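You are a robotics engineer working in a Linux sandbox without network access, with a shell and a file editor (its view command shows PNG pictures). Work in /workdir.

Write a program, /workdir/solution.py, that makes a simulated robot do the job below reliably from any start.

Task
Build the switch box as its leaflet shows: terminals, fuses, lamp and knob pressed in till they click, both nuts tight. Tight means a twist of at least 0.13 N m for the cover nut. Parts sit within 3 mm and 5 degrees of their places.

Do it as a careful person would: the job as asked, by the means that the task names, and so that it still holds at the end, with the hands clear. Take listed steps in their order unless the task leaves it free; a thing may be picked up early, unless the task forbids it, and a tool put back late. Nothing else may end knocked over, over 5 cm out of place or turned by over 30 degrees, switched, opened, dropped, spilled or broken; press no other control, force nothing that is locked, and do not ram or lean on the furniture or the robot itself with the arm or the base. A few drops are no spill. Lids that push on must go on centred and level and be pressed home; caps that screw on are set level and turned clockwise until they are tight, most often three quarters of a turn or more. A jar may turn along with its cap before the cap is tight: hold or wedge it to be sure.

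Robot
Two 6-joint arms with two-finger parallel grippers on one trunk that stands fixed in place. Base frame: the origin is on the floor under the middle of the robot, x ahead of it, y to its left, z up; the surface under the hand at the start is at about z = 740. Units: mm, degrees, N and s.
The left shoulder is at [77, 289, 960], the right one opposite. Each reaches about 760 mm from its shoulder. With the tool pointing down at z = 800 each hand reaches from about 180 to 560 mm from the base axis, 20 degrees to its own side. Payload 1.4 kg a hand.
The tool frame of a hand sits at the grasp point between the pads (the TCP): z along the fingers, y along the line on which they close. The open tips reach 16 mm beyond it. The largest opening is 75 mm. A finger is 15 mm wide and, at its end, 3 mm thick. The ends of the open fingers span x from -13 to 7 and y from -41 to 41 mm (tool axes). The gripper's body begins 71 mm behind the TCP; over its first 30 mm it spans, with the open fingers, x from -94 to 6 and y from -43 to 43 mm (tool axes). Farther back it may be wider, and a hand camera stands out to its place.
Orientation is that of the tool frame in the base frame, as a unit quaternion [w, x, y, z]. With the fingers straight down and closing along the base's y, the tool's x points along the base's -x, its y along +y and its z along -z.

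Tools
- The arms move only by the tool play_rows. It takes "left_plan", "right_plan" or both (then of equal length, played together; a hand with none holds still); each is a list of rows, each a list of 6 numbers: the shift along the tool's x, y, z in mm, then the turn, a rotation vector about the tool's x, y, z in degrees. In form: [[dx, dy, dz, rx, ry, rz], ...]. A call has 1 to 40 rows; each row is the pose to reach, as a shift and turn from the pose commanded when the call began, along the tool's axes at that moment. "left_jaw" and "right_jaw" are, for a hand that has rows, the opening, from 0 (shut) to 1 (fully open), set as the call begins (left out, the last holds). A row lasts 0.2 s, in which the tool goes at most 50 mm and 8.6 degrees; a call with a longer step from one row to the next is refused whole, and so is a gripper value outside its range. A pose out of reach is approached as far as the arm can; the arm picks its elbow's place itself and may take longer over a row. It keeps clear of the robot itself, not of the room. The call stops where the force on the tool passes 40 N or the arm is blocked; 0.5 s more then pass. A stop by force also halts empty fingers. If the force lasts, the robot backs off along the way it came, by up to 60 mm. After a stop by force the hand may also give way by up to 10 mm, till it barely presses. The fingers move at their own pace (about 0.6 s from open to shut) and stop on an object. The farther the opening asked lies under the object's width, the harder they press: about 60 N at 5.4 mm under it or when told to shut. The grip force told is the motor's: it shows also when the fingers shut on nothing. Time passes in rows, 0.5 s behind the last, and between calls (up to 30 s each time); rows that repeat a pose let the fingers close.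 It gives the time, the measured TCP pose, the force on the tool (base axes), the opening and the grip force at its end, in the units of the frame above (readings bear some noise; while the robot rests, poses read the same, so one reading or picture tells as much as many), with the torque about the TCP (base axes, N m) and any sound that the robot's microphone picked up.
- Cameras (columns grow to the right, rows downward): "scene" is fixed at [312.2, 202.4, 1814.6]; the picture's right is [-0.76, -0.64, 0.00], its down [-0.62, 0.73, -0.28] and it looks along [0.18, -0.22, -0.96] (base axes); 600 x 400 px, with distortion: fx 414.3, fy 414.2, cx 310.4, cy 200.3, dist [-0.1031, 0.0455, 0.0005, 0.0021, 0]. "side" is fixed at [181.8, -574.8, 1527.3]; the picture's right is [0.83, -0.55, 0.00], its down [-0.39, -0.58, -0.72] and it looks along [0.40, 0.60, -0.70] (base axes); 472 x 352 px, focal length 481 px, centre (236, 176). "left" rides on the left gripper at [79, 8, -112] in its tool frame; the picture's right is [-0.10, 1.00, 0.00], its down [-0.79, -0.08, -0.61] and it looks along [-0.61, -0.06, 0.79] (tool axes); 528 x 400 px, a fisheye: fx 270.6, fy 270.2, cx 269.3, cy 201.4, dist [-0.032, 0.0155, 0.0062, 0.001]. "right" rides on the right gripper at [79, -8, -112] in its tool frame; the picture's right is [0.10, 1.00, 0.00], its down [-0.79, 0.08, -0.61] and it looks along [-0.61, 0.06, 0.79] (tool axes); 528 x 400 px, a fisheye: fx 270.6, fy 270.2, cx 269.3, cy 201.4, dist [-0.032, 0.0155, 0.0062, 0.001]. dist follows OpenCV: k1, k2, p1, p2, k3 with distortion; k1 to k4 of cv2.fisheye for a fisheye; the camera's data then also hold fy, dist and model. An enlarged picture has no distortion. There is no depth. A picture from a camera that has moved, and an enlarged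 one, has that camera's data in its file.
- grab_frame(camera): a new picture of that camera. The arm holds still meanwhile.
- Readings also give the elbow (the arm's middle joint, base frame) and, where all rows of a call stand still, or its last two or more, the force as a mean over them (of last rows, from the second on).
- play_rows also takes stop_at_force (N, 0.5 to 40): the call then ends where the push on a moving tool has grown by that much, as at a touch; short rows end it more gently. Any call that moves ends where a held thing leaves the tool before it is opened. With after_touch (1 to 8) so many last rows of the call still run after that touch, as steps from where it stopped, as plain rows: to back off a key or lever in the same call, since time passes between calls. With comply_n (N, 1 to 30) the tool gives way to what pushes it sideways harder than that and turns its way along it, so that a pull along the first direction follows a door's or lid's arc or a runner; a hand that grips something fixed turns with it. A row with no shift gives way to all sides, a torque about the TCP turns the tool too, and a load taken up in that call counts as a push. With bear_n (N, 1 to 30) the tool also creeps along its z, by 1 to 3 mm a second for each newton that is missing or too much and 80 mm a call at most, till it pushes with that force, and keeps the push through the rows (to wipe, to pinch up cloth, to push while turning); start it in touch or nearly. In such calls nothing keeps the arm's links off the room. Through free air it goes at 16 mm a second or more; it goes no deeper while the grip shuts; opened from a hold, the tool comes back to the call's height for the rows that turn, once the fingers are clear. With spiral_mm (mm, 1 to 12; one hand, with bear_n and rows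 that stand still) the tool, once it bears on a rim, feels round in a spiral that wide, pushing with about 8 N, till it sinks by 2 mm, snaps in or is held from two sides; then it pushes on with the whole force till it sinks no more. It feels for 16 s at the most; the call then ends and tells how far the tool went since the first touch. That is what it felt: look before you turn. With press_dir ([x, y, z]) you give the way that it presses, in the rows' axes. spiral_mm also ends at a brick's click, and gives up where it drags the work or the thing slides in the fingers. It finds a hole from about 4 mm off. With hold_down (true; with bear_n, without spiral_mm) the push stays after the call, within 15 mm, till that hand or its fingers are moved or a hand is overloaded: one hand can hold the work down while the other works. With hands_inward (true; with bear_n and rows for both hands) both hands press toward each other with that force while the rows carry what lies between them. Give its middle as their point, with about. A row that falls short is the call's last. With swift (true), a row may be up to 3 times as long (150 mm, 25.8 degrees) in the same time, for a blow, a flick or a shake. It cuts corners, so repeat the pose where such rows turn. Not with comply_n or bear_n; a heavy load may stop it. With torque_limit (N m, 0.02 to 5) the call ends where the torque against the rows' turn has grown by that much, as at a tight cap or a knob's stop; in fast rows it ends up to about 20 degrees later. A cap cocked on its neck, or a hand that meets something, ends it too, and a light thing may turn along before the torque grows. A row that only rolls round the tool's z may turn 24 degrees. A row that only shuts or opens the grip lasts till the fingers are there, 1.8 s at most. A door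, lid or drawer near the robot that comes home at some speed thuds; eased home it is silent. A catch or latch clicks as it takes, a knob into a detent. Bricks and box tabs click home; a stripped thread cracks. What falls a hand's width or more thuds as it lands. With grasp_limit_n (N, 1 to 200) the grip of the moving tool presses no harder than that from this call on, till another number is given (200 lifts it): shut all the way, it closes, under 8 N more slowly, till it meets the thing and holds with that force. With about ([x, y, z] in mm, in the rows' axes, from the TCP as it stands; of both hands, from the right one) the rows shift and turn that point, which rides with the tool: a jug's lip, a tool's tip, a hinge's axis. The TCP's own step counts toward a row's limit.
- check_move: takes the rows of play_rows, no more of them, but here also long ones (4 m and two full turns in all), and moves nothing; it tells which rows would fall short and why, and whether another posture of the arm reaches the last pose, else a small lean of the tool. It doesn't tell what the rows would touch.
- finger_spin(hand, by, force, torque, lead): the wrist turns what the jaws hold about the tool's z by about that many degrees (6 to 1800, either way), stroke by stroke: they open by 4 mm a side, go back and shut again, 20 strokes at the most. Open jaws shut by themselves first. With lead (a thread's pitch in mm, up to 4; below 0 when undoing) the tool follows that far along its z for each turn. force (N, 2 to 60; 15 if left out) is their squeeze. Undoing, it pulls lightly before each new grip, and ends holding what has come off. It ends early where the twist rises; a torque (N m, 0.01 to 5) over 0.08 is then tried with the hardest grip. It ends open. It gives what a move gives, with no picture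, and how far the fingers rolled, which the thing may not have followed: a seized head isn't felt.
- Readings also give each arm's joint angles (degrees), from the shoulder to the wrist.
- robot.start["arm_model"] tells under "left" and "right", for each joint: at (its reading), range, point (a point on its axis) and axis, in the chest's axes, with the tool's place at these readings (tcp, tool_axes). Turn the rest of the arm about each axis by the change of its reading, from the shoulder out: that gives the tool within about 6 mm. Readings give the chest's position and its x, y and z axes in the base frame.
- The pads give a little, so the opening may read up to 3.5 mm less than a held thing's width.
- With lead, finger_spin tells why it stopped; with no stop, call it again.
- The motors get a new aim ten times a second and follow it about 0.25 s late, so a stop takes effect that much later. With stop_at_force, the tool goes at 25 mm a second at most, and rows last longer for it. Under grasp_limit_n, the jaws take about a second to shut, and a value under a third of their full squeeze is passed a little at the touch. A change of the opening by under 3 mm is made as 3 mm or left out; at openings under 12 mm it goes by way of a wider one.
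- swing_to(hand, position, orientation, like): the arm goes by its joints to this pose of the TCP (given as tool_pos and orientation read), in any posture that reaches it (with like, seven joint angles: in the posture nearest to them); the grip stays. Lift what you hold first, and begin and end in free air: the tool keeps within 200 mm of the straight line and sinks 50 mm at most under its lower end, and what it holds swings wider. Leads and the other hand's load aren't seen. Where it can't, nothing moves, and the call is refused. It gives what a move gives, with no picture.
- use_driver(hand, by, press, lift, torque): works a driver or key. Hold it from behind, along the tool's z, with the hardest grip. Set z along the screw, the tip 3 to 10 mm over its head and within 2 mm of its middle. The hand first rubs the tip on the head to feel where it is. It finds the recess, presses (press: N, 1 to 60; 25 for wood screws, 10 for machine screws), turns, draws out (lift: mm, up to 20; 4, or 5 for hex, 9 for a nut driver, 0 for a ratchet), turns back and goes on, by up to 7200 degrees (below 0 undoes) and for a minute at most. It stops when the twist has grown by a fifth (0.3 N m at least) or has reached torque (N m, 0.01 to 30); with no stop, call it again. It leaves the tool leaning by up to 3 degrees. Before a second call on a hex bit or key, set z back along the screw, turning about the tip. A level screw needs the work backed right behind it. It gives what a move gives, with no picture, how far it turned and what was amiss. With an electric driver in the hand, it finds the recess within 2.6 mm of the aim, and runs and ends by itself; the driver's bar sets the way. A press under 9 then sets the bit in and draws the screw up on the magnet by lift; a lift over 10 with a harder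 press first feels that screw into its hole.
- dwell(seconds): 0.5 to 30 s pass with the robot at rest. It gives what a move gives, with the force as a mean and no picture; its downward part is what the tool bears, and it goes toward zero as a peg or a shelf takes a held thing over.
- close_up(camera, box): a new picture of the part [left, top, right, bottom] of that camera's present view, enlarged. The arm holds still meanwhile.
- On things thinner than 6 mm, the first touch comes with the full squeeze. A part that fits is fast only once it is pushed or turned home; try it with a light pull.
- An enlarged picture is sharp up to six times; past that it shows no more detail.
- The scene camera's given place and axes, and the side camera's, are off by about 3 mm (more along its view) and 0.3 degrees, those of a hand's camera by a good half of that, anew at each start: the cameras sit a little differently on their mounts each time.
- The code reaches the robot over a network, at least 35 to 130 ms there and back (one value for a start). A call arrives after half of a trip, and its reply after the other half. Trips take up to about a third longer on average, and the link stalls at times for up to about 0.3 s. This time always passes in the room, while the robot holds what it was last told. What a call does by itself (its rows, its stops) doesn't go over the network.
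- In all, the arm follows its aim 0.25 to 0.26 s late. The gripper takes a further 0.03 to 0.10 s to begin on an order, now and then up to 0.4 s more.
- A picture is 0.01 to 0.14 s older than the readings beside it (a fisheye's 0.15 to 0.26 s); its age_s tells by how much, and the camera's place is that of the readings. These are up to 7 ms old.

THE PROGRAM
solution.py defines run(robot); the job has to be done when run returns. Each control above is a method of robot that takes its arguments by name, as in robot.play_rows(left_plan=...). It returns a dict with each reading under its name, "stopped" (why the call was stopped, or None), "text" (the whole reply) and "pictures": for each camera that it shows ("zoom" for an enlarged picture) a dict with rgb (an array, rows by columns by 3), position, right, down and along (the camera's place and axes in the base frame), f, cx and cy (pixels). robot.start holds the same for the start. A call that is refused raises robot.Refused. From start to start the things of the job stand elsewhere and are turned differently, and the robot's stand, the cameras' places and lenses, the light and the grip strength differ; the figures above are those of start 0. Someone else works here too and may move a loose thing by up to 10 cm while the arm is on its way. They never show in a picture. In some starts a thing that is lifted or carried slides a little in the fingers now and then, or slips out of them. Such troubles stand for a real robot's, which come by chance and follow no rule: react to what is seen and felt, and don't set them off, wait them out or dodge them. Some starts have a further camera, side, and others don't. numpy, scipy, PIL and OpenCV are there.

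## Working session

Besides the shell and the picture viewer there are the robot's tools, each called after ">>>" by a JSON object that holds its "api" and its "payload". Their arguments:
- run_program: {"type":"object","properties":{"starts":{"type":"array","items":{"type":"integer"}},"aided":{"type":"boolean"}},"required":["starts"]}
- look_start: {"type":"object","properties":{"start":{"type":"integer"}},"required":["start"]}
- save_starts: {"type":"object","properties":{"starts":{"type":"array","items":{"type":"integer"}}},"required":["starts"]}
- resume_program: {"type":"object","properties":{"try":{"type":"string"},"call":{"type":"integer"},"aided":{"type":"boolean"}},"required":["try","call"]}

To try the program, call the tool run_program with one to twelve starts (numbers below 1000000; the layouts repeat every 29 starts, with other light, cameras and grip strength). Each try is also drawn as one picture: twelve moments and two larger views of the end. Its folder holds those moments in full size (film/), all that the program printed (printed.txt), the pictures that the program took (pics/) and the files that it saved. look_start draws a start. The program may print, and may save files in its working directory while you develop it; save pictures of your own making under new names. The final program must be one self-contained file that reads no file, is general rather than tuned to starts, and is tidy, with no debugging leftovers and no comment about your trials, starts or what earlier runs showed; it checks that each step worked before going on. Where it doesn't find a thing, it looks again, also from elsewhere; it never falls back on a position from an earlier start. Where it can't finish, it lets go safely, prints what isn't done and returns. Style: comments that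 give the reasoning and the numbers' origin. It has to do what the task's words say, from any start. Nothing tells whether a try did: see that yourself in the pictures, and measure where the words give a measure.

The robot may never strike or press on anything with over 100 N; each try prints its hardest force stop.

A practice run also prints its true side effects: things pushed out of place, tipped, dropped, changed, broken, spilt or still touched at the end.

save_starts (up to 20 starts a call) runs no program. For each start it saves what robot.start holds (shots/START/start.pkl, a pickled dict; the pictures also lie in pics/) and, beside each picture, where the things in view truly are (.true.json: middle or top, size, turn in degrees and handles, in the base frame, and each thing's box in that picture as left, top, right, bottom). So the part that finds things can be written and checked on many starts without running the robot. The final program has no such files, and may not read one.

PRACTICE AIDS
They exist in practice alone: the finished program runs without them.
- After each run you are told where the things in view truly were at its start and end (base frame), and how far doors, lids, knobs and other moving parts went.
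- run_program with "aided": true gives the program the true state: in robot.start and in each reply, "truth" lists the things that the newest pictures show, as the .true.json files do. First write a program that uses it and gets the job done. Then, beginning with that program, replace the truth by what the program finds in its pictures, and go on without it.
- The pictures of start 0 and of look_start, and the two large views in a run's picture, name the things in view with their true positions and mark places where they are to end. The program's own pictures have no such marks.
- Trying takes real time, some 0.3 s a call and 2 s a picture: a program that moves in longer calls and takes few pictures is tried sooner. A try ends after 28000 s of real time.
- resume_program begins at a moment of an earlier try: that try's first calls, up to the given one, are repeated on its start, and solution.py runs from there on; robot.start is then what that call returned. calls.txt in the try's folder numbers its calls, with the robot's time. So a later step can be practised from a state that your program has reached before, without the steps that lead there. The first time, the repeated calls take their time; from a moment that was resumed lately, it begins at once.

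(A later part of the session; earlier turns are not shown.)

```bash
cd /workdir; ls; wc -l lib/*.py; cat exp/dev.py; cat build.py
```

```text
build.py
exp
lib
lib_ctx10
lib_ctx11
lib_ctx4
lib_ctx5
lib_ctx7
lib_ctx9
pics
runs
shots
solution.py
src
start0
tmp
trace.txt
   270 lib/arm.py
    46 lib/devtools.py
   210 lib/finding.py
   169 lib/geometry.py
   520 lib/hands.py
   217 lib/job.py
   216 lib/models.py
   136 lib/shapes.py
   382 lib/things.py
    55 lib/tracing.py
   215 lib/vision.py
  2436 total
import sys;sys.path.insert(0,'/workdir/lib')
import job,hands,tracing,numpy as np
from tracing import *
RESUME=None      # (run folder, call)
NUTS=True
HIDE=False
def truth(name):
    t=S['robot'].truth
    if not t: return ''
    t=t if isinstance(t,list) else t['things']
    return [(x['centre'],x['foot_top_z'],x['yaw'],x['tilt']) for x in t if x['name'] in (name,'switch box') and x['centre'][2]>768 and abs(x['centre'][0]-520)<70]
insp=hands.Hand.inspect
def inspect(self,part,seat,move):
    h=insp(self,part,seat,move);trace('   truth',truth(part.name));return h
hands.Hand.inspect=inspect
if not NUTS:
    fin=job.Job.finish
    def finish(self,seat,move,fast):
        if seat.fastening!='thread': return fin(self,seat,move,fast)
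        self.use(move.arm).inspect(move.part,seat,move);move.part.done=True;return True
    job.Job.finish=finish
if HIDE:
    seek=job.Job.seek
    def hidden(self):
        job.Job.seek=seek;old=[p.T for p in self.bench.parts]
        for p in self.bench.parts:
            if p is not self.bench.cover: p.T=None
        seek(self)
        for p,T in zip(self.bench.parts,old): trace('HAND-FOUND',p.name,None if p.T is None else p.T[:3,3],T[:3,3]);p.T=T
    job.Job.seek=hidden
def run(robot):
    if not RESUME: return job.run(Counting(robot))
    j=restore(robot,*RESUME);j.troubles=job.Mishap,job.Blocked,robot.Refused
    n=sum(p.done for p in j.bench.parts);j.steps=j.steps[len(j.steps)-12+n:];j.prepare=lambda:None
    job.Job,J=(lambda robot:j),job.Job
    tracing.checkpoint0=tracing.checkpoint
    def ck(o,tag):
        job.Job=J;p=o.__dict__.pop('prepare',None);tracing.checkpoint(o,tag)
    job.checkpoint=ck
    job.run(S['robot'])
"""Joins lib/*.py into one file. `build.py` writes the final solution.py; `build.py FILE` writes it there."""
import re,sys
HEAD=open('/workdir/lib/head.txt').read()
out=[]
for m in 'geometry shapes models vision arm things finding hands job'.split():
    L=open(f'/workdir/lib/{m}.py').read().split('\n')
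    L=[l for l in L if not re.match(r'\s*(trace\(|checkpoint\(|from tracing|from \w+ import \*|move\.costs)',l)]
    out.append('\n'.join(L).strip('\n'))
s=HEAD+'\n\n\n'.join(out)+'\n'
s=re.sub(r'( +)move = (Move\(.*\))\n +return move\n',r'\1return \2\n',s)
compile(s,'solution','exec')
assert 'trace' not in s and 'devtools' not in s
open(sys.argv[1] if len(sys.argv)>1 else '/workdir/solution.py','w').write(s);print(len(s.split('\n')),'lines')
```

```bash
cd /workdir; cat lib/arm.py
```

```text
from vision import *

# ----------------------------------------------------------------------------------------------------
# An arm: moving its soft, sticky joints, and knowing where its tool truly is
# ----------------------------------------------------------------------------------------------------

# These were measured on the arms. A sliding joint trails its aim by LEAD (rows: going down, going up),
# and by LAG seconds of its speed; a joint at rest starts only when the aim leads by KICK more, and it
# comes to rest within about SCATTER of where it should.
LEAD = np.array([[-0.33, -1.45, -0.85, -0.75, -0.68, -0.55], [0.3, 1.15, 0.6, 0.7, 0.65, 0.55]])
KICK = np.array([0.03, 0.35, 0.25, 0.15, 0.2, 0.15])
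SCATTER = np.array([0.09, 0.2, 0.25, 0.18, 0.1, 0.1])
LAG = np.array([0, 0, 0, 0.13, 0.13, 0.1])
STIFFNESS = np.array([80, 78, 76, 10, 10, 10.0])        # N m a radian
FLEX = 0.13                                             # mm that the tool seems to sink for each N it pushes
BACKLASH = 0.17                                         # play between a motor and its link, to each side
ROW_TIME, ROW_SHIFT, ROW_TURN, MOST_ROWS = 0.2, 48.0, 8.3, 40
FULL_OPENING = 75.0

# How the true tool differs from the readings: each unknown's usual value and its deviation, as measured on the arms.
UNKNOWNS = {'offset': ([0] * 6, [3.0] * 6),             # of the joints' zeros
            'sag': ([0, 0.04, 0.06, 0.33, 0.88, 0], [0.01, 0.05, 0.06, 0.15, 0.25, 0.01]),      # for each N m of weight
            'slack': ([-0.2, -0.1, -0.04, -0.04, -0.1, -0.07], [0.08, 0.06, 0.06, 0.06, 0.1, 0.1]),
            'stand': ([0, 0, 0, 0, -1, 0], [20, 20, 20, 0.3, 0.5, 0.15]),       # against the box as first seen
            'local': ([0] * 6, [0.5, 0.5, 0.5, 0.1, 0.1, 0.1]),                 # what is left; it fades as the arm moves
            'mount': ([0] * 6, [1.8, 1.8, 3, 0.25, 0.2, 0.2])}                  # of the camera on the gripper
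OFFSET, SAG, SLACK, STAND, LOCAL, MOUNT = (slice(6 * i, 6 * i + 6) for i in range(6))
USUAL, DEVIATION = np.hstack([np.array(pair, float) for pair in UNKNOWNS.values()])


class Blocked(Exception):
    """The robot stopped a move by itself."""


def read_pose(reply, hand):
    w, x, y, z = reply[hand + '_orientation']
    return frame(Rotation.from_quat([x, y, z, w]).as_matrix(), reply[hand + '_tool_pos'])


class Arm:
    def __init__(self, robot, hand):
        self.robot, self.hand = robot, hand
        self.lens = robot.start['pictures'][hand]
        self.mount = inv(read_pose(robot.start, hand)) @ camera_frame(self.lens)
        self.lead = LEAD.copy()
        self.x, self.P = USUAL.copy(), np.diag(DEVIATION ** 2)
        self.q, self.slack, self.sounds, self.load = None, np.zeros(6), [], (0, None)
        self.take(robot.start)
        self.aim, self.aim_known = self.q.copy(), False
        # The errors add up so that, in the first posture, the fingertips are within some 5 mm of where they are read.
        H = self.slopes(lambda x: self.tool(x=x)[:3, 3])
        gain = self.P @ H.T @ np.linalg.inv(H @ self.P @ H.T + 5 ** 2 * np.eye(3))
        self.x, self.P = self.x + gain @ (fk(hand, self.q) - self.tool())[:3, 3], self.P - gain @ H @ self.P

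    # Readings

    def take(self, reply):
        """Takes in a reply's readings. The joints are read to 0.1 degrees; the tool's place is finer."""
        j, m = reply[self.hand + '_joint angles'], SIDE[self.hand]
        q = np.array([-m * j[0], j[1], j[3], j[4], m * (j[5] - 90), m * j[6]])
        J = jacobian(self.hand, q)[:3]
        q = q + J.T @ np.linalg.solve(J @ J.T + 9 * np.eye(3), reply[self.hand + '_tool_pos'] - fk(self.hand, q)[:3, 3])
        if self.q is not None:
            self.slack = np.clip(self.slack + (q - self.q) / BACKLASH, -1, 1)
            kept = np.exp(-norm(jacobian(self.hand, q) @ (q - self.q) * [1, 1, 1, 4, 4, 4]) / 250)
            self.x[LOCAL] *= kept
            self.P[LOCAL] *= kept
            self.P[:, LOCAL] *= kept
            self.P[LOCAL, LOCAL] += np.diag((1 - kept ** 2) * DEVIATION[LOCAL] ** 2)
        self.q, self.reply = q, reply
        self.opening, self.squeeze = reply[self.hand + '_gripper_width'], reply[self.hand + '_gripper_force']
        self.force, self.torque = np.array(reply[self.hand + '_force']), np.array(reply[self.hand + '_wrist_torque'])
        self.sounds += [line for line in reply['text'].splitlines() if line.startswith('heard')]

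    def errors(self, q, x):
        return x[OFFSET] + x[SAG] * weight_torques(self.hand, q) + x[SLACK] * self.slack

    def tool(self, q=None, x=None):
        """The true pose of the tool at the joint readings q."""
        q, x = self.q if q is None else q, self.x if x is None else x
        return self.stand(x) @ fk(self.hand, q + self.errors(q, x)) @ twist(x[LOCAL])

    def stand(self, x):
        return shift(x[STAND][:3]) @ turn(x[STAND][3:], BASE[self.hand])

    def camera(self, q=None, x=None):
        return self.tool(q, x) @ self.mount @ twist((self.x if x is None else x)[MOUNT])

    def joints(self, T):
        """The joint readings at which the tool truly is at T. For an array of poses the sag is taken as now."""
        q = ik(self.hand, inv(self.stand(self.x)) @ T @ inv(twist(self.x[LOCAL])))
        return q - self.errors(q - self.errors(q, self.x) if q.ndim == 1 else self.q, self.x)

    def slopes(self, function):
        """How a function of the unknowns changes with each of them."""
        here = function(self.x)
        return np.array([(function(self.x + 0.01 * e) - here) / 0.01 for e in np.eye(len(self.x))]).T

    def room(self, T):
        """The joints' room at the tool poses T. The elbow may truly be straighter than it reads."""
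        return np.minimum(joint_room(self.joints(T)), joint_room(ik(self.hand, T) * [0, 0, 1, 0, 0, 0]))

    def lifted(self, T, height):
        """The pose so high over T, leaning outward by as much as it takes to keep the joints' room."""
        axis = unit(np.cross(T[:3, 3] - BASE[self.hand], Z))
        poses = shift(Z * height) @ np.array([turn(axis * lean, T[:3, 3]) for lean in np.linspace(0, height / 8, 8)]) @ T
        return poses[np.minimum(self.room(poses), min(self.room(T), 8)).argmax()]

    # Seeing

    def look(self, points, margin=0):
        """An enlarged picture that shows these points, and spans at least `margin` pixels to each side."""
        box = zoom_box(self.lens, apply(inv(self.camera()), points), margin)
        picture = self.robot.close_up(camera=self.hand, box=box)['pictures']['zoom']
        return View(picture, self.camera(), [(gripper_shape(round(self.opening)), self.tool(), 1.5)])

    def learn(self, view, shape, T, on_hand=False, play=0.15):
        """Corrects the arm's errors by a shape whose pose is known, in the room or on the hand (a Kalman step).

        The shape may have so many mm of `play` on the level. Returns the pose that it is seen in, if it is."""
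        def seen(x):
            return inv(self.mount @ twist(x[MOUNT]) if on_hand else self.camera(x=x)) @ T
        back, before = inv(seen(self.x)), self.x.copy()
        H = self.slopes(lambda x: untwist(back @ seen(x)))
        spread = H @ self.P @ H.T + np.diag([play, play, 0.15, 0.06, 0.06, 0.4 * play]) ** 2
        prior = view.T @ seen(self.x)
        doubt = 2.5 * np.sqrt(np.diag(spread))
        reach, swivel = norm(doubt[:3]) * view.f / norm(seen(self.x)[:3, 3]), int(doubt[3:].max() / 2)
        starts = search(view, shape, prior, min(reach, 130), 2 * np.arange(-swivel, swivel + 1), 4) if reach > 12 else [prior]
        fit = max((Fit([view], shape, start, spread, prior=prior) for start in starts), key=lambda f: f.found)
        trace('learn', self.hand, len(starts), fit.count, fit.found, fit.strain, fit.change, view=view, items=[(shape, fit.T)])
        if fit.found < 0.45 or fit.count < 40 or fit.strain > 60:
            return None
        gain = self.P @ H.T @ np.linalg.inv(spread)
        for _ in range(3):
            self.x = before + gain @ (fit.change - untwist(back @ seen(self.x)) + H @ (self.x - before))
        self.P -= gain @ (spread - fit.spread) @ gain.T
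        return self.camera() @ inv(view.T) @ fit.T

    # Moving

    def play(self, aims, opening=None, **options):
        """Plays a list of joint aims as rows, splitting steps that are too long for a row."""
        poses = [fk(self.hand, self.aim)]
        for a, b in zip([self.aim, *aims], aims):
            step = untwist(inv(poses[-1]) @ fk(self.hand, b))
            n = int(1.05 * max(norm(step[:3]) / ROW_SHIFT, norm(step[3:]) / ROW_TURN) / (3 if 'swift' in options else 1)) + 1
            poses += [fk(self.hand, a + (b - a) * (i + 1) / n) for i in range(n)]
        if opening is not None:
            options[self.hand + '_jaw'] = float(np.clip(opening / FULL_OPENING, 0, 1))
        self.aim = np.array(aims[-1])
        while len(poses) > 1:
            # A call's rows turn by less than half a turn, so that their rotation vectors run on smoothly.
            rows = (untwist(inv(poses[0]) @ T) for T in poses[1:1 + MOST_ROWS])
            rows = [row.tolist() for row in itertools.takewhile(lambda row: norm(row[3:]) < 155, rows)]
            poses = poses[len(rows):]
            self.take(self.robot.play_rows(**{self.hand + '_plan': rows}, **options))
            trace('    play', self.hand[0], len(rows), self.q, self.aim - self.q, self.force, self.opening, self.reply['stopped'] or '')
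            if self.reply['stopped']:
                self.aim, self.aim_known = self.q.copy(), False
                raise Blocked(self.reply['stopped'])

    def swing(self, q):
        """A move by the robot's own planner, after which the aim is known exactly."""
        T = fk(self.hand, q)
        x, y, z, w = Rotation.from_matrix(T[:3, :3]).as_quat()
        self.take(self.robot.swing_to(hand=self.hand, position=T[:3, 3].tolist(), orientation=[w, x, y, z]))
        self.aim, self.aim_known = np.array(q), not self.reply['stopped']

    def bearing(self, q):
        """How far the joints' aims have to lead to bear the load in the hand."""
        weight, middle = self.load
        return self.loading(Z * weight, middle, q=q) if weight else np.zeros(6)

    def leading(self, path):
        """The aims that take the joints along a path (a point a row), with friction, lag and load allowed for."""
        lead = np.clip(self.aim - self.q - self.bearing(self.q), *self.lead)
        aims, last, sense = [], self.q, np.zeros(6)
        for q in path:
            moves = np.abs(q - last) > 0.08
            now = np.where(moves, np.sign(q - last), sense)
            lead = np.where(moves, np.where(q > last, *self.lead[::-1]), lead)
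            aims.append(np.where(moves, q, last) + lead + moves * (q - last) * LAG / ROW_TIME
                        + (now != sense) * now * KICK / 2 + self.bearing(q))
            last, sense = np.where(moves, q, last), now
        return aims

    def follow(self, path, opening=None, rests=3, **options):
        """Goes along a path of joint readings. Three rows of rest let the arm stand still in the next picture."""
        before, path = self.q, list(path) + [path[-1]] * rests
        self.play(self.leading(path), opening, **options)
        # A joint that has slid some way shows its friction.
        lead, slid = self.aim - self.q - self.bearing(self.q), self.q - before
        for k, sense in enumerate((-1, 1)):
            shows = (sense * slid > 2) & (np.abs(lead - self.lead[k]) < 0.6) & (rests == 3)
            self.lead[k] += 0.12 * shows * (lead - self.lead[k])
        trace('  lead', np.where(np.abs(slid) > 2, lead, np.nan), self.load[0])

    def line(self, T, speed=40.0):
        """The path that takes the tool straight to T, at `speed` mm a second and slower toward its end."""
        here = self.tool()
        step = untwist(inv(here) @ T)
        n = int(max(norm(step[:3]), 5 * norm(step[3:])) / speed / ROW_TIME * 1.3) + 1
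        return [self.joints(between(here, T, np.sin(np.pi / 2 * (i + 1) / n))) for i in range(n)]

    def go(self, T, speed=40.0, opening=None, rests=3):
        self.follow(self.line(T, speed), opening, rests)

    def miss(self, T, point=(0, 0, 0)):
        """What is missing till the tool is at T: the shift of a point of it and the turn, in the base's axes."""
        here = self.tool()
        return np.r_[apply(T, point) - apply(here, point), rvec(T @ inv(here))]

    def settle(self, T, point=(0, 0, 0), within=(0.7, 2.0, 1.2, 1.2), tries=5):
        """Trims the tool's pose till a point of it is `within` T: sideways, in height, in lean and in turn.

        A joint lands only roughly where it is sent, so each trim moves just those joints that gain by it.
        The sideways miss is taken as it will be once the shoulder has made up for the miss in height.
        Returns the miss that is left, in multiples of `within`."""
        for attempt in range(tries + 1):
            J = jacobian(self.hand, self.q, point)
            measure = np.eye(6)
            measure[:2, 2] = -J[:2, 1] / J[2, 1]
            measure /= np.array(within)[[0, 0, 1, 2, 2, 3], None]
            miss = measure @ self.miss(T, point)
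            trace('  settle', attempt, miss)
            worst = max(norm(miss[:2]), abs(miss[2]), norm(miss[3:5]), abs(miss[5]))
            if worst < 1 + 0.08 * attempt or attempt == tries:
                return worst
            best = (np.inf, None)
            for used in np.array(list(itertools.product((0, 1), repeat=6))[1:]):
                A = measure @ J * used
                step = np.linalg.solve(A.T @ A + 0.15 * np.eye(6), A.T @ miss)
                left = norm(miss - A @ step) ** 2 + ((A * SCATTER) ** 2).sum()
                best = min(best, (left, step), key=lambda option: option[0])
            step = best[1]
            aim = self.slack_aim() + step + np.sign(step) * self.friction()
            self.play([aim + np.sign(step) * KICK, aim, aim])

    def slack_aim(self):
        """The aim at which no joint strains against its friction, so that none creeps."""
        return self.q + self.lead.mean(axis=0) + self.bearing(self.q)

    def friction(self):
        return np.ptp(self.lead, axis=0) / 2

    def raised(self, T, point, height):
        """The pose from which the shoulder alone lowers a point of the tool by `height` to where it is at T."""
        q = self.joints(T)
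        return self.tool(q + np.eye(6)[1] * height / jacobian(self.hand, q, point)[2, 1])

    def lowering(self, height, point):
        """Aims that lower a point of the tool by the shoulder alone: the other joints stick, and add no error."""
        step = -height / jacobian(self.hand, self.q, point)[2, 1]
        return [self.slack_aim() + np.eye(6)[1] * (self.friction() + share * step) for share in (0.5, 0.8, 1, 1, 1)]

    def loading(self, force, point=(0, 0, 0), torque=(0, 0, 0), q=None):
        """How far the joints' aims have to lead for the tool to push with `force` at a point and to twist."""
        J = jacobian(self.hand, self.q if q is None else q, point)
        return np.degrees((np.degrees(J[:3]).T @ force / 1000 + J[3:].T @ torque) / STIFFNESS)

    def pressing(self, T, point, force):
        """The aim at which the tool, being at T, pushes down through one of its points with `force`."""
        return self.slack_aim() + self.joints(T) - self.q + self.loading(-Z * force, point) + np.eye(6)[1] * self.friction()

    def ramp(self, aim, rows):
        self.play([*np.linspace(self.aim, aim, rows + 1)[1:], aim])

    def jaws(self, opening, **options):
        self.play([self.aim], opening, **options)
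```

```bash
cd /workdir; sed -n 1,270p lib/hands.py
```

```text
from finding import *

# ----------------------------------------------------------------------------------------------------
# What the hands do
# ----------------------------------------------------------------------------------------------------

PARKED = np.array([50, -15, 98, 80, 0, 0.0])     # the left arm's joints beside the board, out of the cameras' way
PADS = (TIP - 5) * Z                            # about where the pads hold a part
LIGHT_GRIP, HARDEST_GRIP = 15, 200              # limits in N; the fingers slip on a nut at about 0.006 N m for each N
CLICK_FORCES = (8, 14, 20, 26, 31)              # N; for more, the aim would have to lead by more than the robot allows
PITCH, NUT_ROOM = 1.0, 9.0                      # an M6 thread; how much the fingers open to go back
TIGHTENING = 0.2                                # N m: half as much again as the task asks


class Mishap(Exception):
    """A step did not go as meant; the bench has to be looked at anew."""


class Hand:
    """An arm at the bench, and the part that it holds."""

    def __init__(self, arm, bench):
        self.arm, self.bench, self.parked = arm, bench, PARKED * [SIDE[arm.hand], 1, 1, 1, 1, 1]
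        # The part, its pose in the tool's frame, its width, and the tool's pose when it took the part.
        self.part, self.grip, self.width, self.taken_at = None, None, 0, None

    # Going about

    def clearance(self, T, opening):
        gaps = self.bench.gripper_clearance(T, [opening], self.part)
        if self.part:
            gaps += self.bench.clearance(apply(T @ self.grip, self.part.kind.shape.skin), self.part)
        return min(gaps)

    def travel(self, q, opening=None):
        """Goes to the joints q through free air, the shoulder raising the arm on the way as far as is needed."""
        arm = self.arm
        if not arm.aim_known:
            arm.swing(arm.q)
        wide = max(arm.opening, opening or 0)
        enough = min(20, *(self.clearance(arm.tool(end), wide) - 1 for end in (arm.q, q)))
        for bump in (0, 3, 6, 10, 15, 22, 30):
            n = int(max((np.abs(q - arm.q) / [3.5, 3.5, 3.5, 5, 5, 6]).max(), bump / 1.5)) + 2
            share = (1 - np.cos(np.pi * np.arange(1, n + 1) / n)) / 2
            path = arm.q + np.outer(share, q - arm.q) - np.outer(np.sin(np.pi * share) ** 0.6 * bump, np.eye(6)[1])
            path[-1] = q
            if all(self.clearance(arm.tool(step), wide) > enough for step in path):
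                break
        arm.follow(path, opening)

    def hover(self, T, opening=None):
        self.travel(self.arm.joints(self.arm.lifted(T, LIFT)), opening)

    def park(self):
        if np.abs(self.arm.q - self.parked).max() > 8:
            self.travel(self.parked)
        self.arm.aim_known = False      # when the robot stops the other arm, it resets this one's aim too

    # Looking

    def look(self, points, but=None, margin=0):
        """A picture of these points in which the hand's load and all things but one count as screens."""
        view = self.arm.look(points, margin)
        view.screens += [(part.kind.shape, part.T, 1.0) for part in self.bench.parts
                         if part is not but and part is not self.part and part.T is not None
                         and view.inside(view.project(part.T[:3, 3]), -150 - 10 * part.kind.radius)]
        if self.part and self.part is not but:
            view.screens.append((self.part.kind.shape, self.arm.tool() @ self.grip, 2.5))
        return view

    def sight(self, spot):
        """Learns where the tool and the box truly are from what shows of the box round a spot."""
        arm = self.arm
        shape, T = self.bench.landmark()
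        eye, points = arm.camera()[:3, 3], apply(T, shape.points)
        # A cover in the hand hides all but the box's near wall, so that has to show from end to end.
        for cone, doubt in ((48, 0), (60, 3)) if self.part is self.bench.cover else ((30, 0), (42, 3)):
            view = self.look(np.vstack([points[angle(points - eye, spot - eye) < cone], spot]), margin=50)
            view.screens = [screen for screen in view.screens if screen[0] is not shape]
            view.screens += [] if shape is BOX else [(BOX, self.bench.box, 0.5)]
            seen = arm.learn(view, shape, T, play=self.bench.doubt + doubt)
            if seen is not None:
                self.bench.move_box(T, seen)
                trace('box', untwist(inv(self.bench.board) @ self.bench.box))
                return
        raise Mishap('the %s hand does not find the box' % arm.hand)

    def viewpoints(self, spot, distances):
        """The joints at which the camera sees a spot past the open fingers, from one of these distances."""
        arm, poses = self.arm, []
        for yaw, lean, far in itertools.product(range(-120, 121, 20), range(-10, 51, 10), distances):
            T = pointing((0, 0, 0), yaw, lean)
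            T = shift(spot - apply(T @ arm.mount, unit((0, -0.3, 1)) * far)) @ T
            if joint_room(ik(arm.hand, T)) > 7 and T[2, 3] > BOARD_TOP + 115 and T[0, 3] < spot[0] + 40:
                poses.append(T)
        return np.reshape([arm.joints(T) for T in poses], (-1, 6))

    def calibrate(self):
        """Learns the arm's errors from its own fingers and from views of the box in very different postures."""
        arm, joints = self.arm, self.viewpoints(apply(self.bench.box, 30 * Z), (230, 280))
        apart, found = 1000 - np.abs(joints[:, 3:] - [40, 0, 0]).sum(axis=1), 0
        for _ in range(9):
            q = joints[apart.argmax()]
            apart = np.minimum(apart, norm((joints - q) * [2, 2, 1, 1, 1.5, 0.5]))
            self.travel(q, FULL_OPENING)
            if not found:
                view = arm.look(apply(arm.tool(), [(0, y, z) for y in (-55, 55) for z in (-15, 20)]))
                view.screens = []
                arm.learn(view, gripper_shape(arm.opening), np.eye(4), on_hand=True)
            view = self.look(apply(self.bench.box, BOX.corners), margin=0 if found else 150)
            found += arm.learn(view, BOX, self.bench.box) is not None
            if found == 5:
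                return True
        return found > 1

    def overhead(self, spot, distances):
        """The joints from which the camera sees a spot from as straight above as the arm can get."""
        return min(self.viewpoints(spot, distances), default=self.arm.q,
                   key=lambda q: angle(self.arm.camera(q)[:3, 3] - spot, Z) + 0.1 * abs(q[5]))

    def look_over(self, spot, radius):
        """A picture of all that is round a spot."""
        self.travel(self.overhead(spot, (300, 340)), FULL_OPENING)
        return self.look(spot + np.array([rot(Z * a) @ X * radius for a in range(0, 360, 45)]))

    def refit(self, part, starts, deviations):
        """The fit to a new picture of a part that should lie near one of these poses, the first by preference."""
        shape, fits = part.kind.shape, []
        view = self.look(apply(starts[0], shape.corners), part, 30)
        view.screens += [(BOX, self.bench.box, 0.5), (FIXTURES, self.bench.board, 0.3)]
        scale = view.f / norm((view.T - starts[0])[:3, 3])
        for T in starts:
            spread = level_spread(T, *deviations)
            tries = [T] + search(view, shape, T, 2.5 * max(deviations[:2]) * scale, (-8, 0, 8), 3)
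            fits += [Fit([view], shape, start, spread, prior=T) for start in tries]
            for fit in fits[-len(tries):]:
                fit.worth = fit.evidence(view, 1.6 * scale) * (1 if T is starts[0] else 0.85) - 0.15 * fit.strain
        fit = max(fits, key=lambda fit: fit.worth)
        trace('refit', part.name, fit.count, fit.found, fit.strain, fit.T[:3, 3], (fit.T - starts[0])[:3, 3], rvec(fit.T @ inv(starts[0])), np.array([f.worth for f in fits]), view=view, items=[(shape, fit.T)])
        return fit

    def holding(self):
        """Whether the fingers stand as they should on the part. The pads give by about 1 mm."""
        return abs(self.arm.opening + 1 - self.width) < 3

    def check_grip(self):
        """Measures how the part sits in the fingers. The pads square it; it can shift only in their plane."""
        arm, shape = self.arm, self.part.kind.shape
        if not self.holding():
            raise Mishap('the %s is not in the fingers' % self.part.name)
        view = self.look(apply(arm.tool() @ self.grip, shape.corners), self.part, 40)
        view.screens.append((BOX, self.bench.box, 0.5))

        def best(swings, doubt, reach):
            spread = spread_in(inv(self.grip) @ shift(PADS), (3, 0.5, 3, 1, doubt, 1))
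            priors = [arm.tool() @ turn(Y * swing, PADS) @ self.grip for swing in swings]
            fits = [Fit([view], shape, start, spread, prior=T) for T in priors for start in [T] + search(view, shape, T, reach, count=2)]
            return max(fits, key=lambda fit: fit.found - 0.005 * fit.strain)
        # An outline tells a swing badly from a shift, and the part has seldom swung.
        fit = best((0,), 1.5, 30)
        if fit.found < 0.65:
            # Among many poses a wrong one may fit passably, so a big slide has to fit much better.
            slid = best(range(-30, 31, 10), 6, 90)
            fit = slid if slid.found > max(0.55, fit.found + 0.12) else fit
        trace('grip', self.part.name, arm.opening, fit.count, fit.found, fit.strain, untwist(shift(-PADS) @ inv(arm.tool()) @ fit.T @ inv(self.grip) @ shift(PADS)), view=view, items=[(shape, fit.T)])
        if fit.found < 0.35:
            raise Mishap('the %s does not sit in the fingers as it should' % self.part.name)
        self.grip = inv(arm.tool()) @ fit.T

    # Taking and leaving

    def reachable(self, T, opening, part, leeway):
        """Whether the tool can be at T to hold the part. Its clearance has a margin, which `leeway` takes back."""
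        ground, fixed, _ = self.bench.gripper_clearance(T, [opening], part)
        return self.arm.room(T) > 0 and min(ground, fixed) > -leeway

    def approach(self, part, tool, opening):
        """Hovers over a tool pose and looks at the part again. Returns that pose put right, or None if it is far off."""
        kind, lies = part.kind, part.T
        self.hover(tool, opening)
        # From above, a small part looks much the same when it is turned over, end for end.
        flipped = [] if kind is COVER else [lies @ turn(180 * X)]
        fit = self.refit(part, [lies] + flipped, (4, 1.5, 0.7 if angle(kind.up(lies), Z) < 1 else 4, 6))
        if fit.found < 0.42:
            self.bench.ghosts.append((kind, lies[:3, 3]))
            raise Mishap('the %s is not where it was' % part.name)
        part.T = kind.nearest_twin(fit.T, lies)
        change = untwist(inv(lies) @ part.T)
        return part.T @ inv(lies) @ tool if norm(change[:3]) < 9 and norm(change[3:]) < 12 else None

    def shove(self, part, start, end):
        """Pushes a part along with the fingertips."""
        T = self.approach(part, start, SHOVE_OPENING)
        if T is not None:
            aside = shift((T - start)[:3, 3] * [1, 1, 0])
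            part.misses, part.shoves = 0, part.shoves + 1
            self.arm.go(aside @ start, 30)
            self.arm.go(aside @ end, 30)
            trace('shoved', self.arm.miss(aside @ end), self.arm.force)
            self.rise()

    def pick(self, part, move):
        """Takes a part. Returns False, with its pose put right, if it does not lie as the move needs it."""
        arm, kind = self.arm, part.kind
        opening = min(move.width + move.room, FULL_OPENING)
        T = self.approach(part, move.start @ move.grasp, opening)
        if T is None:
            return False
        part.misses += 1
        above = arm.lifted(T, apply(part.T, kind.shape.corners)[:, 2].max() - apply(T, TIP * Z)[2] + 7)
        arm.go(above)
        arm.settle(above, TIP * Z, (min(1.5, move.room / 6), 4, 2, 2), 3)
        arm.go(T, 25)
        arm.settle(T, TIP * Z, (2, 2, 2.5, 2.5), 2)
        miss = arm.miss(T, TIP * Z)
        trace('at grasp', miss)
        if norm(miss[:3]) > 6:
            raise Mishap('the fingers meet something at the %s' % part.name)
        # The pads centre and square the part; what the tool misses in their plane stays.
        off = untwist(shift(-PADS) @ inv(arm.tool()) @ T @ shift(PADS)) * [1, 0, 1, 0, 1, 0]
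        self.grip, self.width = shift(PADS) @ twist(off) @ shift(-PADS) @ inv(move.grasp), move.width
        arm.jaws(0, grasp_limit_n=HARDEST_GRIP)
        trace('shut', arm.opening, arm.squeeze)
        if not self.holding():
            arm.jaws(opening)
            raise Mishap('the fingers miss the %s' % part.name)
        self.part, self.taken_at, part.T, part.misses = part, T, None, 0
        arm.load = kind.weight, self.grip[:3, 3]
        self.rise()
        return True

    def rise(self):
        self.arm.go(self.arm.lifted(self.arm.tool(), LIFT), 50)

    def relax(self):
        self.arm.ramp(self.arm.slack_aim(), int(np.abs(self.arm.aim - self.arm.q).max() / 5) + 1)

    def release(self):
        """Takes the strain off the arm, opens the fingers as far as there is room and draws them straight up."""
        arm, part = self.arm, self.part
        arm.load = 0, None
        self.relax()
        roomy = (room for room in RELEASE_ROOM if min(self.bench.gripper_clearance(arm.tool(), [self.width + room], part)) > 1)
        arm.jaws(self.width + next(roomy, RELEASE_ROOM[-1]), grasp_limit_n=HARDEST_GRIP)
        self.part = None
        self.rise()

    def placing(self, end, tilts):
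        """The tool's pose for putting the part, as it is held now, at `end`, with the first tilt that leaves room."""
        corners = self.part.kind.shape.corners
        for leeway, tilt in itertools.product((1, 3.5), tilts):
            T = end @ inv(self.grip) @ turn(Y * tilt, self.grip[:3, 3])
            T = shift(Z * (apply(end, corners)[:, 2].min() - apply(T @ self.grip, corners)[:, 2].min())) @ T
            if self.reachable(T, self.width, self.part, leeway):
                return T
        raise Mishap('the %s has slid too far in the fingers' % self.part.name)

    def carry(self, end, tilts=(0,)):
        """Carries the part to above the pose `end` and checks how it is held. Returns the tool's pose at `end`."""
        T = self.placing(end, tilts)
        for _ in range(2):
            self.hover(T)
            self.check_grip()
            before, T = T, self.placing(end, tilts)
            if norm(rvec(inv(before) @ T)) < 8:
                break
        return T

    def lay(self, move):
        """Lays the part down to take it anew. On the board it may land a little tilted, and then falls flat."""
```

```bash
cd /workdir; sed -n 270,520p lib/hands.py
```

```text
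        """Lays the part down to take it anew. On the board it may land a little tilted, and then falls flat."""
        arm, part = self.arm, self.part
        T = self.carry(move.end, (0,) if move.nested else (0, 4, -4, 8, -8, 12, -12))
        foot = apply(inv(T), move.end[:3, 3] - Z * 10)
        if move.nested:
            arm.learn(self.look(apply(move.end, 2 * part.kind.shape.corners)), FIXTURES, self.bench.board, play=0.7)
        above = arm.raised(T, foot, 5) if not move.nested else shift(Z * 14) @ T
        arm.go(above)
        arm.settle(above, foot, (1.2, 3, 2, 2) if move.nested else (5, 3, 2, 5), 3)
        if move.nested:
            arm.go(shift(-Z * 2) @ T, 20)
        else:
            arm.play(arm.lowering(2.5 - arm.miss(T, foot)[2], foot))
        miss = arm.miss(T, foot)
        trace('laid', miss, arm.force)
        self.release()
        part.T = shift(-miss[:3] * [1, 1, 0]) @ move.end

    def put_back(self):
        """Sets the part down where it was taken, however it sits in the fingers now."""
        points = apply(self.taken_at @ self.grip, self.part.kind.shape.skin)
        T = shift(Z * max(0, (self.bench.floor(points, self.part) - points[:, 2]).max() - 1)) @ self.taken_at
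        self.hover(T)
        self.arm.go(T, 30)
        self.release()

    def withdraw(self):
        """Leaves off whatever was going on, with the fingers empty, and parks."""
        arm = self.arm
        if self.part and (self.part.seated or arm.opening < 5):
            self.release()
        elif self.clearance(arm.tool(), arm.opening) < 20:
            self.relax()
            self.rise()
        if self.part:
            self.put_back()
        self.park()

    # Seating

    def land(self, seat, end, aside):
        """Lines the part up over `end` (box's frame), a little aside, and lowers it past the first touch.

        Returns the tool's pose when the part is home and the part's foot in the tool's frame, or None if the arm
        would not stand where it should."""
        arm, bench = self.arm, self.bench

        def poised():
            foot = apply(self.grip, self.part.kind.foot)
            return arm.raised(bench.box @ shift(aside + Z * seat.entry) @ end @ inv(self.grip), foot, seat.gap), foot
        for _ in range(3):
            self.sight((bench.box @ end)[:3, 3])
            if norm(arm.miss(*poised())[:3]) < 6:
                break
            arm.go(poised()[0])
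        self.check_grip()
        above, foot = poised()
        if norm(arm.miss(above, foot)[3:]) > 8 or arm.settle(above, foot, seat.within, 7) > 2.5:
            return None
        arm.play(arm.lowering(seat.gap + 7 - arm.miss(above, foot)[2], foot))
        bench.doubt = 2.0
        trace('landed', aside, arm.miss(bench.box @ end @ inv(self.grip), foot), arm.force, arm.q)
        return bench.box @ shift(aside) @ end @ inv(self.grip), foot

    def press(self, home, point, force, height=0.0):
        """Presses down toward a height over the pose `home`. Returns the height that a point of the tool gets to."""
        self.arm.ramp(self.arm.pressing(shift(Z * height) @ home, point, force), 3)
        trace('press', force, self.arm.miss(home, point), self.arm.force, self.arm.sounds)
        return FLEX * force - self.arm.miss(home, point)[2]

    def enter(self, seat, end):
        """Gets the part started on its seat, trying a little to each side in turn, and slides it as far as it goes."""
        arm, landing = self.arm, None
        # A picture errs most along the line of sight.
        step = 1.5 * unit((end - end @ inv(self.grip) @ arm.mount)[:3, 3] * [1, 1, 0]) if seat.tight is None else 0.6 * seat.tight
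        for aside in np.outer((0, -1, 1, 0, -2, 2, -3, 3), step):
            if not landing:
                self.carry(self.bench.box @ end)
            arm.sounds.clear()
            landing = self.land(seat, end, aside)
            if landing:
                home, foot = landing
                height = -arm.miss(home, foot)[2]
                # A chamfer may need a push to guide the part in.
                for force in (2, 7) if seat.fastening == 'click' else (2,):
                    if height > seat.entry - 1.8:
                        height = self.press(home, foot, force, seat.entry - 2)
                if height < seat.entry - 1.8 and norm(arm.miss(home, foot)[:2]) < 5:
                    if height > seat.loose + 3:
                        arm.go(shift(Z * seat.loose) @ home, 25)
                        trace('slid', arm.miss(home, foot), arm.force)
                    return home, foot
                self.relax()
                arm.go(arm.raised(shift(Z * seat.entry) @ home, foot, seat.gap), 25)
            else:
                self.rise()
        raise Mishap('the %s does not go in' % self.part.name)

    def press_home(self, seat, home, point):
        """Presses a part home. Returns whether it is fast: has clicked, if it is to."""
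        if seat.fastening != 'click':
            self.press(home, point, 5)
            return seat.fastening == 'push'
        try:
            for force in itertools.takewhile(lambda _: not self.clicked(), CLICK_FORCES):
                self.press(home, point, force)
        except Blocked:
            pass        # the robot ends the hardest push by itself, which may well have been enough
        return self.clicked()

    def clicked(self):
        return any('snap' in sound for sound in self.arm.sounds)

    def insert(self, seat, move):
        """Puts the part on its seat and leaves it there. Returns whether it is fast."""
        part, end = self.part, inv(self.bench.box) @ move.end
        if seat.fastening == 'thread':
            end = seat.T @ turn(Z * np.mean(self.stroke_ends(seat, move)))
        home, foot = self.enter(seat, end)
        part.T, part.seated = self.bench.box @ end, True
        move.end = part.T
        fast = self.press_home(seat, home, foot)
        self.release()
        return fast

    def inspect(self, part, seat, move):
        """Looks how a seated part stands, from where the hand seated it or else from above. Returns its height."""
        q = self.arm.joints(self.arm.lifted(frame(move.end[:3, :3], part.T[:3, 3]) @ move.grasp, LIFT))
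        for q in (q, self.overhead(part.T[:3, 3], (200, 240))):
            if np.abs(q - self.arm.q).max() > 12:
                self.travel(q)
            part.seated = part.kind is not COVER        # the cover is not to be checked against itself
            try:
                self.sight(part.T[:3, 3])
            except Mishap:
                continue
            finally:
                part.seated = True
            home = part.kind.nearest_twin(self.bench.box @ seat.T, part.T)
            # One picture can't tell a height from a shift toward the camera; but the seat leaves little room to shift.
            fit = self.refit(part, [shift(Z * share * seat.entry) @ home for share in (0, 0.5)], (0.3, 3, 0.7, 1.5))
            off = untwist(inv(home) @ fit.T)
            trace('INSPECT', part.name, off, fit.found)
            if fit.found > 0.35 and norm(off[:2]) < 3:
                # The cover's holes have some play on the studs, about as much as a picture errs.
                part.T = home @ twist(off * [0.5, 0.5, 0, 0, 0, 0.5 * (not part.kind.round)])
                return off[2]
        part.seated = False
        raise Mishap('the %s is not on its seat' % part.name)

    def push(self, part, seat, move, height):
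        """Presses a part home with the tips of the shut fingers. Returns whether it is fast."""
        arm = self.arm
        R = (move.end @ move.grasp)[:3, :3]
        point = np.array([0.5 - 6 * np.clip(10 * R[2, 0], -1, 1), 0, TIP])      # the tips' lower corner
        home = frame(R, apply(part.T, part.kind.crown) - R @ point)
        above = arm.raised(shift(Z * max(height, 0)) @ home, point, 5)
        arm.jaws(0)
        arm.go(above)
        arm.settle(above, point, (1.2, 3, 3, 5), 4)
        arm.play(arm.lowering(9 - arm.miss(above, point)[2], point))
        self.bench.doubt = 2.0
        fast = self.press_home(seat, home, point)
        self.relax()
        arm.go(arm.lifted(move.end @ move.grasp, LIFT), 50)
        return fast

    # Screwing

    def stroke_ends(self, seat, move):
        """The nut's yaws between which the arm can follow it, held by the move's grasp, and keep clear."""
        T = self.bench.box @ seat.T
        start, span = (value[0] for value in strokes(self.arm, T, move.grasp[None]))
        ends = []
        for sense in (1, -1):
            yaws = start - span / 2 + sense * np.arange(0, min(span / 2 - 3, 81), 8)
            clear = itertools.takewhile(lambda yaw: self.reachable(T @ turn(Z * yaw) @ move.grasp, move.width + NUT_ROOM, move.part, 1.5), yaws)
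            ends.append([yaws[0], *clear][-1])
        return ends

    def screw(self, nut, seat, move, height):
        """Turns a nut down that stands `height` mm over its seat, and tightens it. Returns whether it is tight.

        It is run down by a grip so light that the fingers slip on it before the box would turn along."""
        arm, bench = self.arm, self.bench
        first, last = self.stroke_ends(seat, move)
        foot, opening, bias = apply(inv(move.grasp), NUT.foot), move.width + NUT_ROOM, np.zeros(3)
        if first - last < 30:
            raise Mishap('there is no room to turn the nut')

        def pose(yaw, offset=(0, 0, 0)):
            return shift(offset) @ bench.box @ shift(Z * (max(height, 0) + 0.5)) @ seat.T @ turn(Z * yaw) @ move.grasp

        def sweep(start, end, step, offset=np.zeros(3)):
            share = np.linspace(0, 1, int(abs(end - start) / step) + 3)[1:]
            share = share / 2 + (1 - np.cos(np.pi * share)) / 4
            return [arm.joints(pose(start + (end - start) * s, offset * s)) for s in share]
        height = min(height - 0.5, seat.loose)
        self.hover(pose(first), opening)
        self.sight(nut.T[:3, 3])
        arm.go(pose(first, Z * 14))
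        arm.settle(pose(first, Z * 14), foot, (1.5, 4, 2, 5), 3)
        arm.go(pose(first), 25)
        for count in itertools.count(1):
            if norm(arm.miss(pose(first), foot)[:3]) > 3:
                arm.settle(pose(first), foot, (2, 2, 3, 8), 3)
            bench.doubt, reached = 2.0, last
            if height > 0:
                arm.load = -5, foot
                arm.follow([arm.q] * 4 + sweep(first, last, 12), 0, rests=2, swift=True, grasp_limit_n=LIGHT_GRIP)
                trace('stroke', count, height, arm.miss(pose(last), foot), arm.torque, arm.force, arm.opening, arm.squeeze)
                # Fingers that slip round the nut also slide down it.
                height = min(height, 0 if height < 2 and arm.miss(pose(last), foot)[2] > 6 else np.inf)
            else:
                # A stop late in a stroke may have another cause; a tight nut stops the next one as it begins.
                reached = first - self.tighten(nut, move, first - last)
                if first - reached < 25:
                    self.release()
                    return True
                self.part = None
            held, arm.load = self.holding(), (0, None)
            height -= PITCH * (first - reached) / 360
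            # The quick way back ends a little off, and always alike.
            arm.follow([arm.q] * 2 + sweep(reached, first, 16, bias), opening, swift=True)
            bias = np.clip(bias + 0.4 * arm.miss(pose(first), foot)[:3], -5, 5)
            trace('back', arm.miss(pose(first), foot), bias)
            if not held:
                raise Mishap('the fingers miss the nut')
            if height < -1:
                self.rise()
                return False
            if count % 5 == 0 or height <= 0:
                self.sight(nut.T[:3, 3])

    def tighten(self, nut, move, span):
        """One slow stroke with the hardest grip, pressing so that the box stays. Returns how far it turns."""
        arm, foot = self.arm, apply(inv(move.grasp), NUT.foot)
        arm.jaws(0, grasp_limit_n=HARDEST_GRIP)
        self.part, self.grip, start = nut, inv(move.grasp), arm.tool()
        arm.load = -12, foot
        arm.follow([arm.q], rests=1)
        try:
            arm.follow([arm.joints(turn(-Z * degrees, apply(start, foot)) @ start) for degrees in np.arange(4, span, 4)],
                       torque_limit=TIGHTENING)
        except Blocked as stop:
            trace('tighten stop', stop, arm.torque, arm.force, arm.squeeze, arm.miss(start, foot), arm.sounds)
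            if 'torque' not in str(stop) or not self.holding():
                raise
            return arm.miss(start)[5]
        trace('tighten free', arm.torque, arm.force, arm.squeeze, arm.miss(start, foot), arm.sounds)
        return span
```

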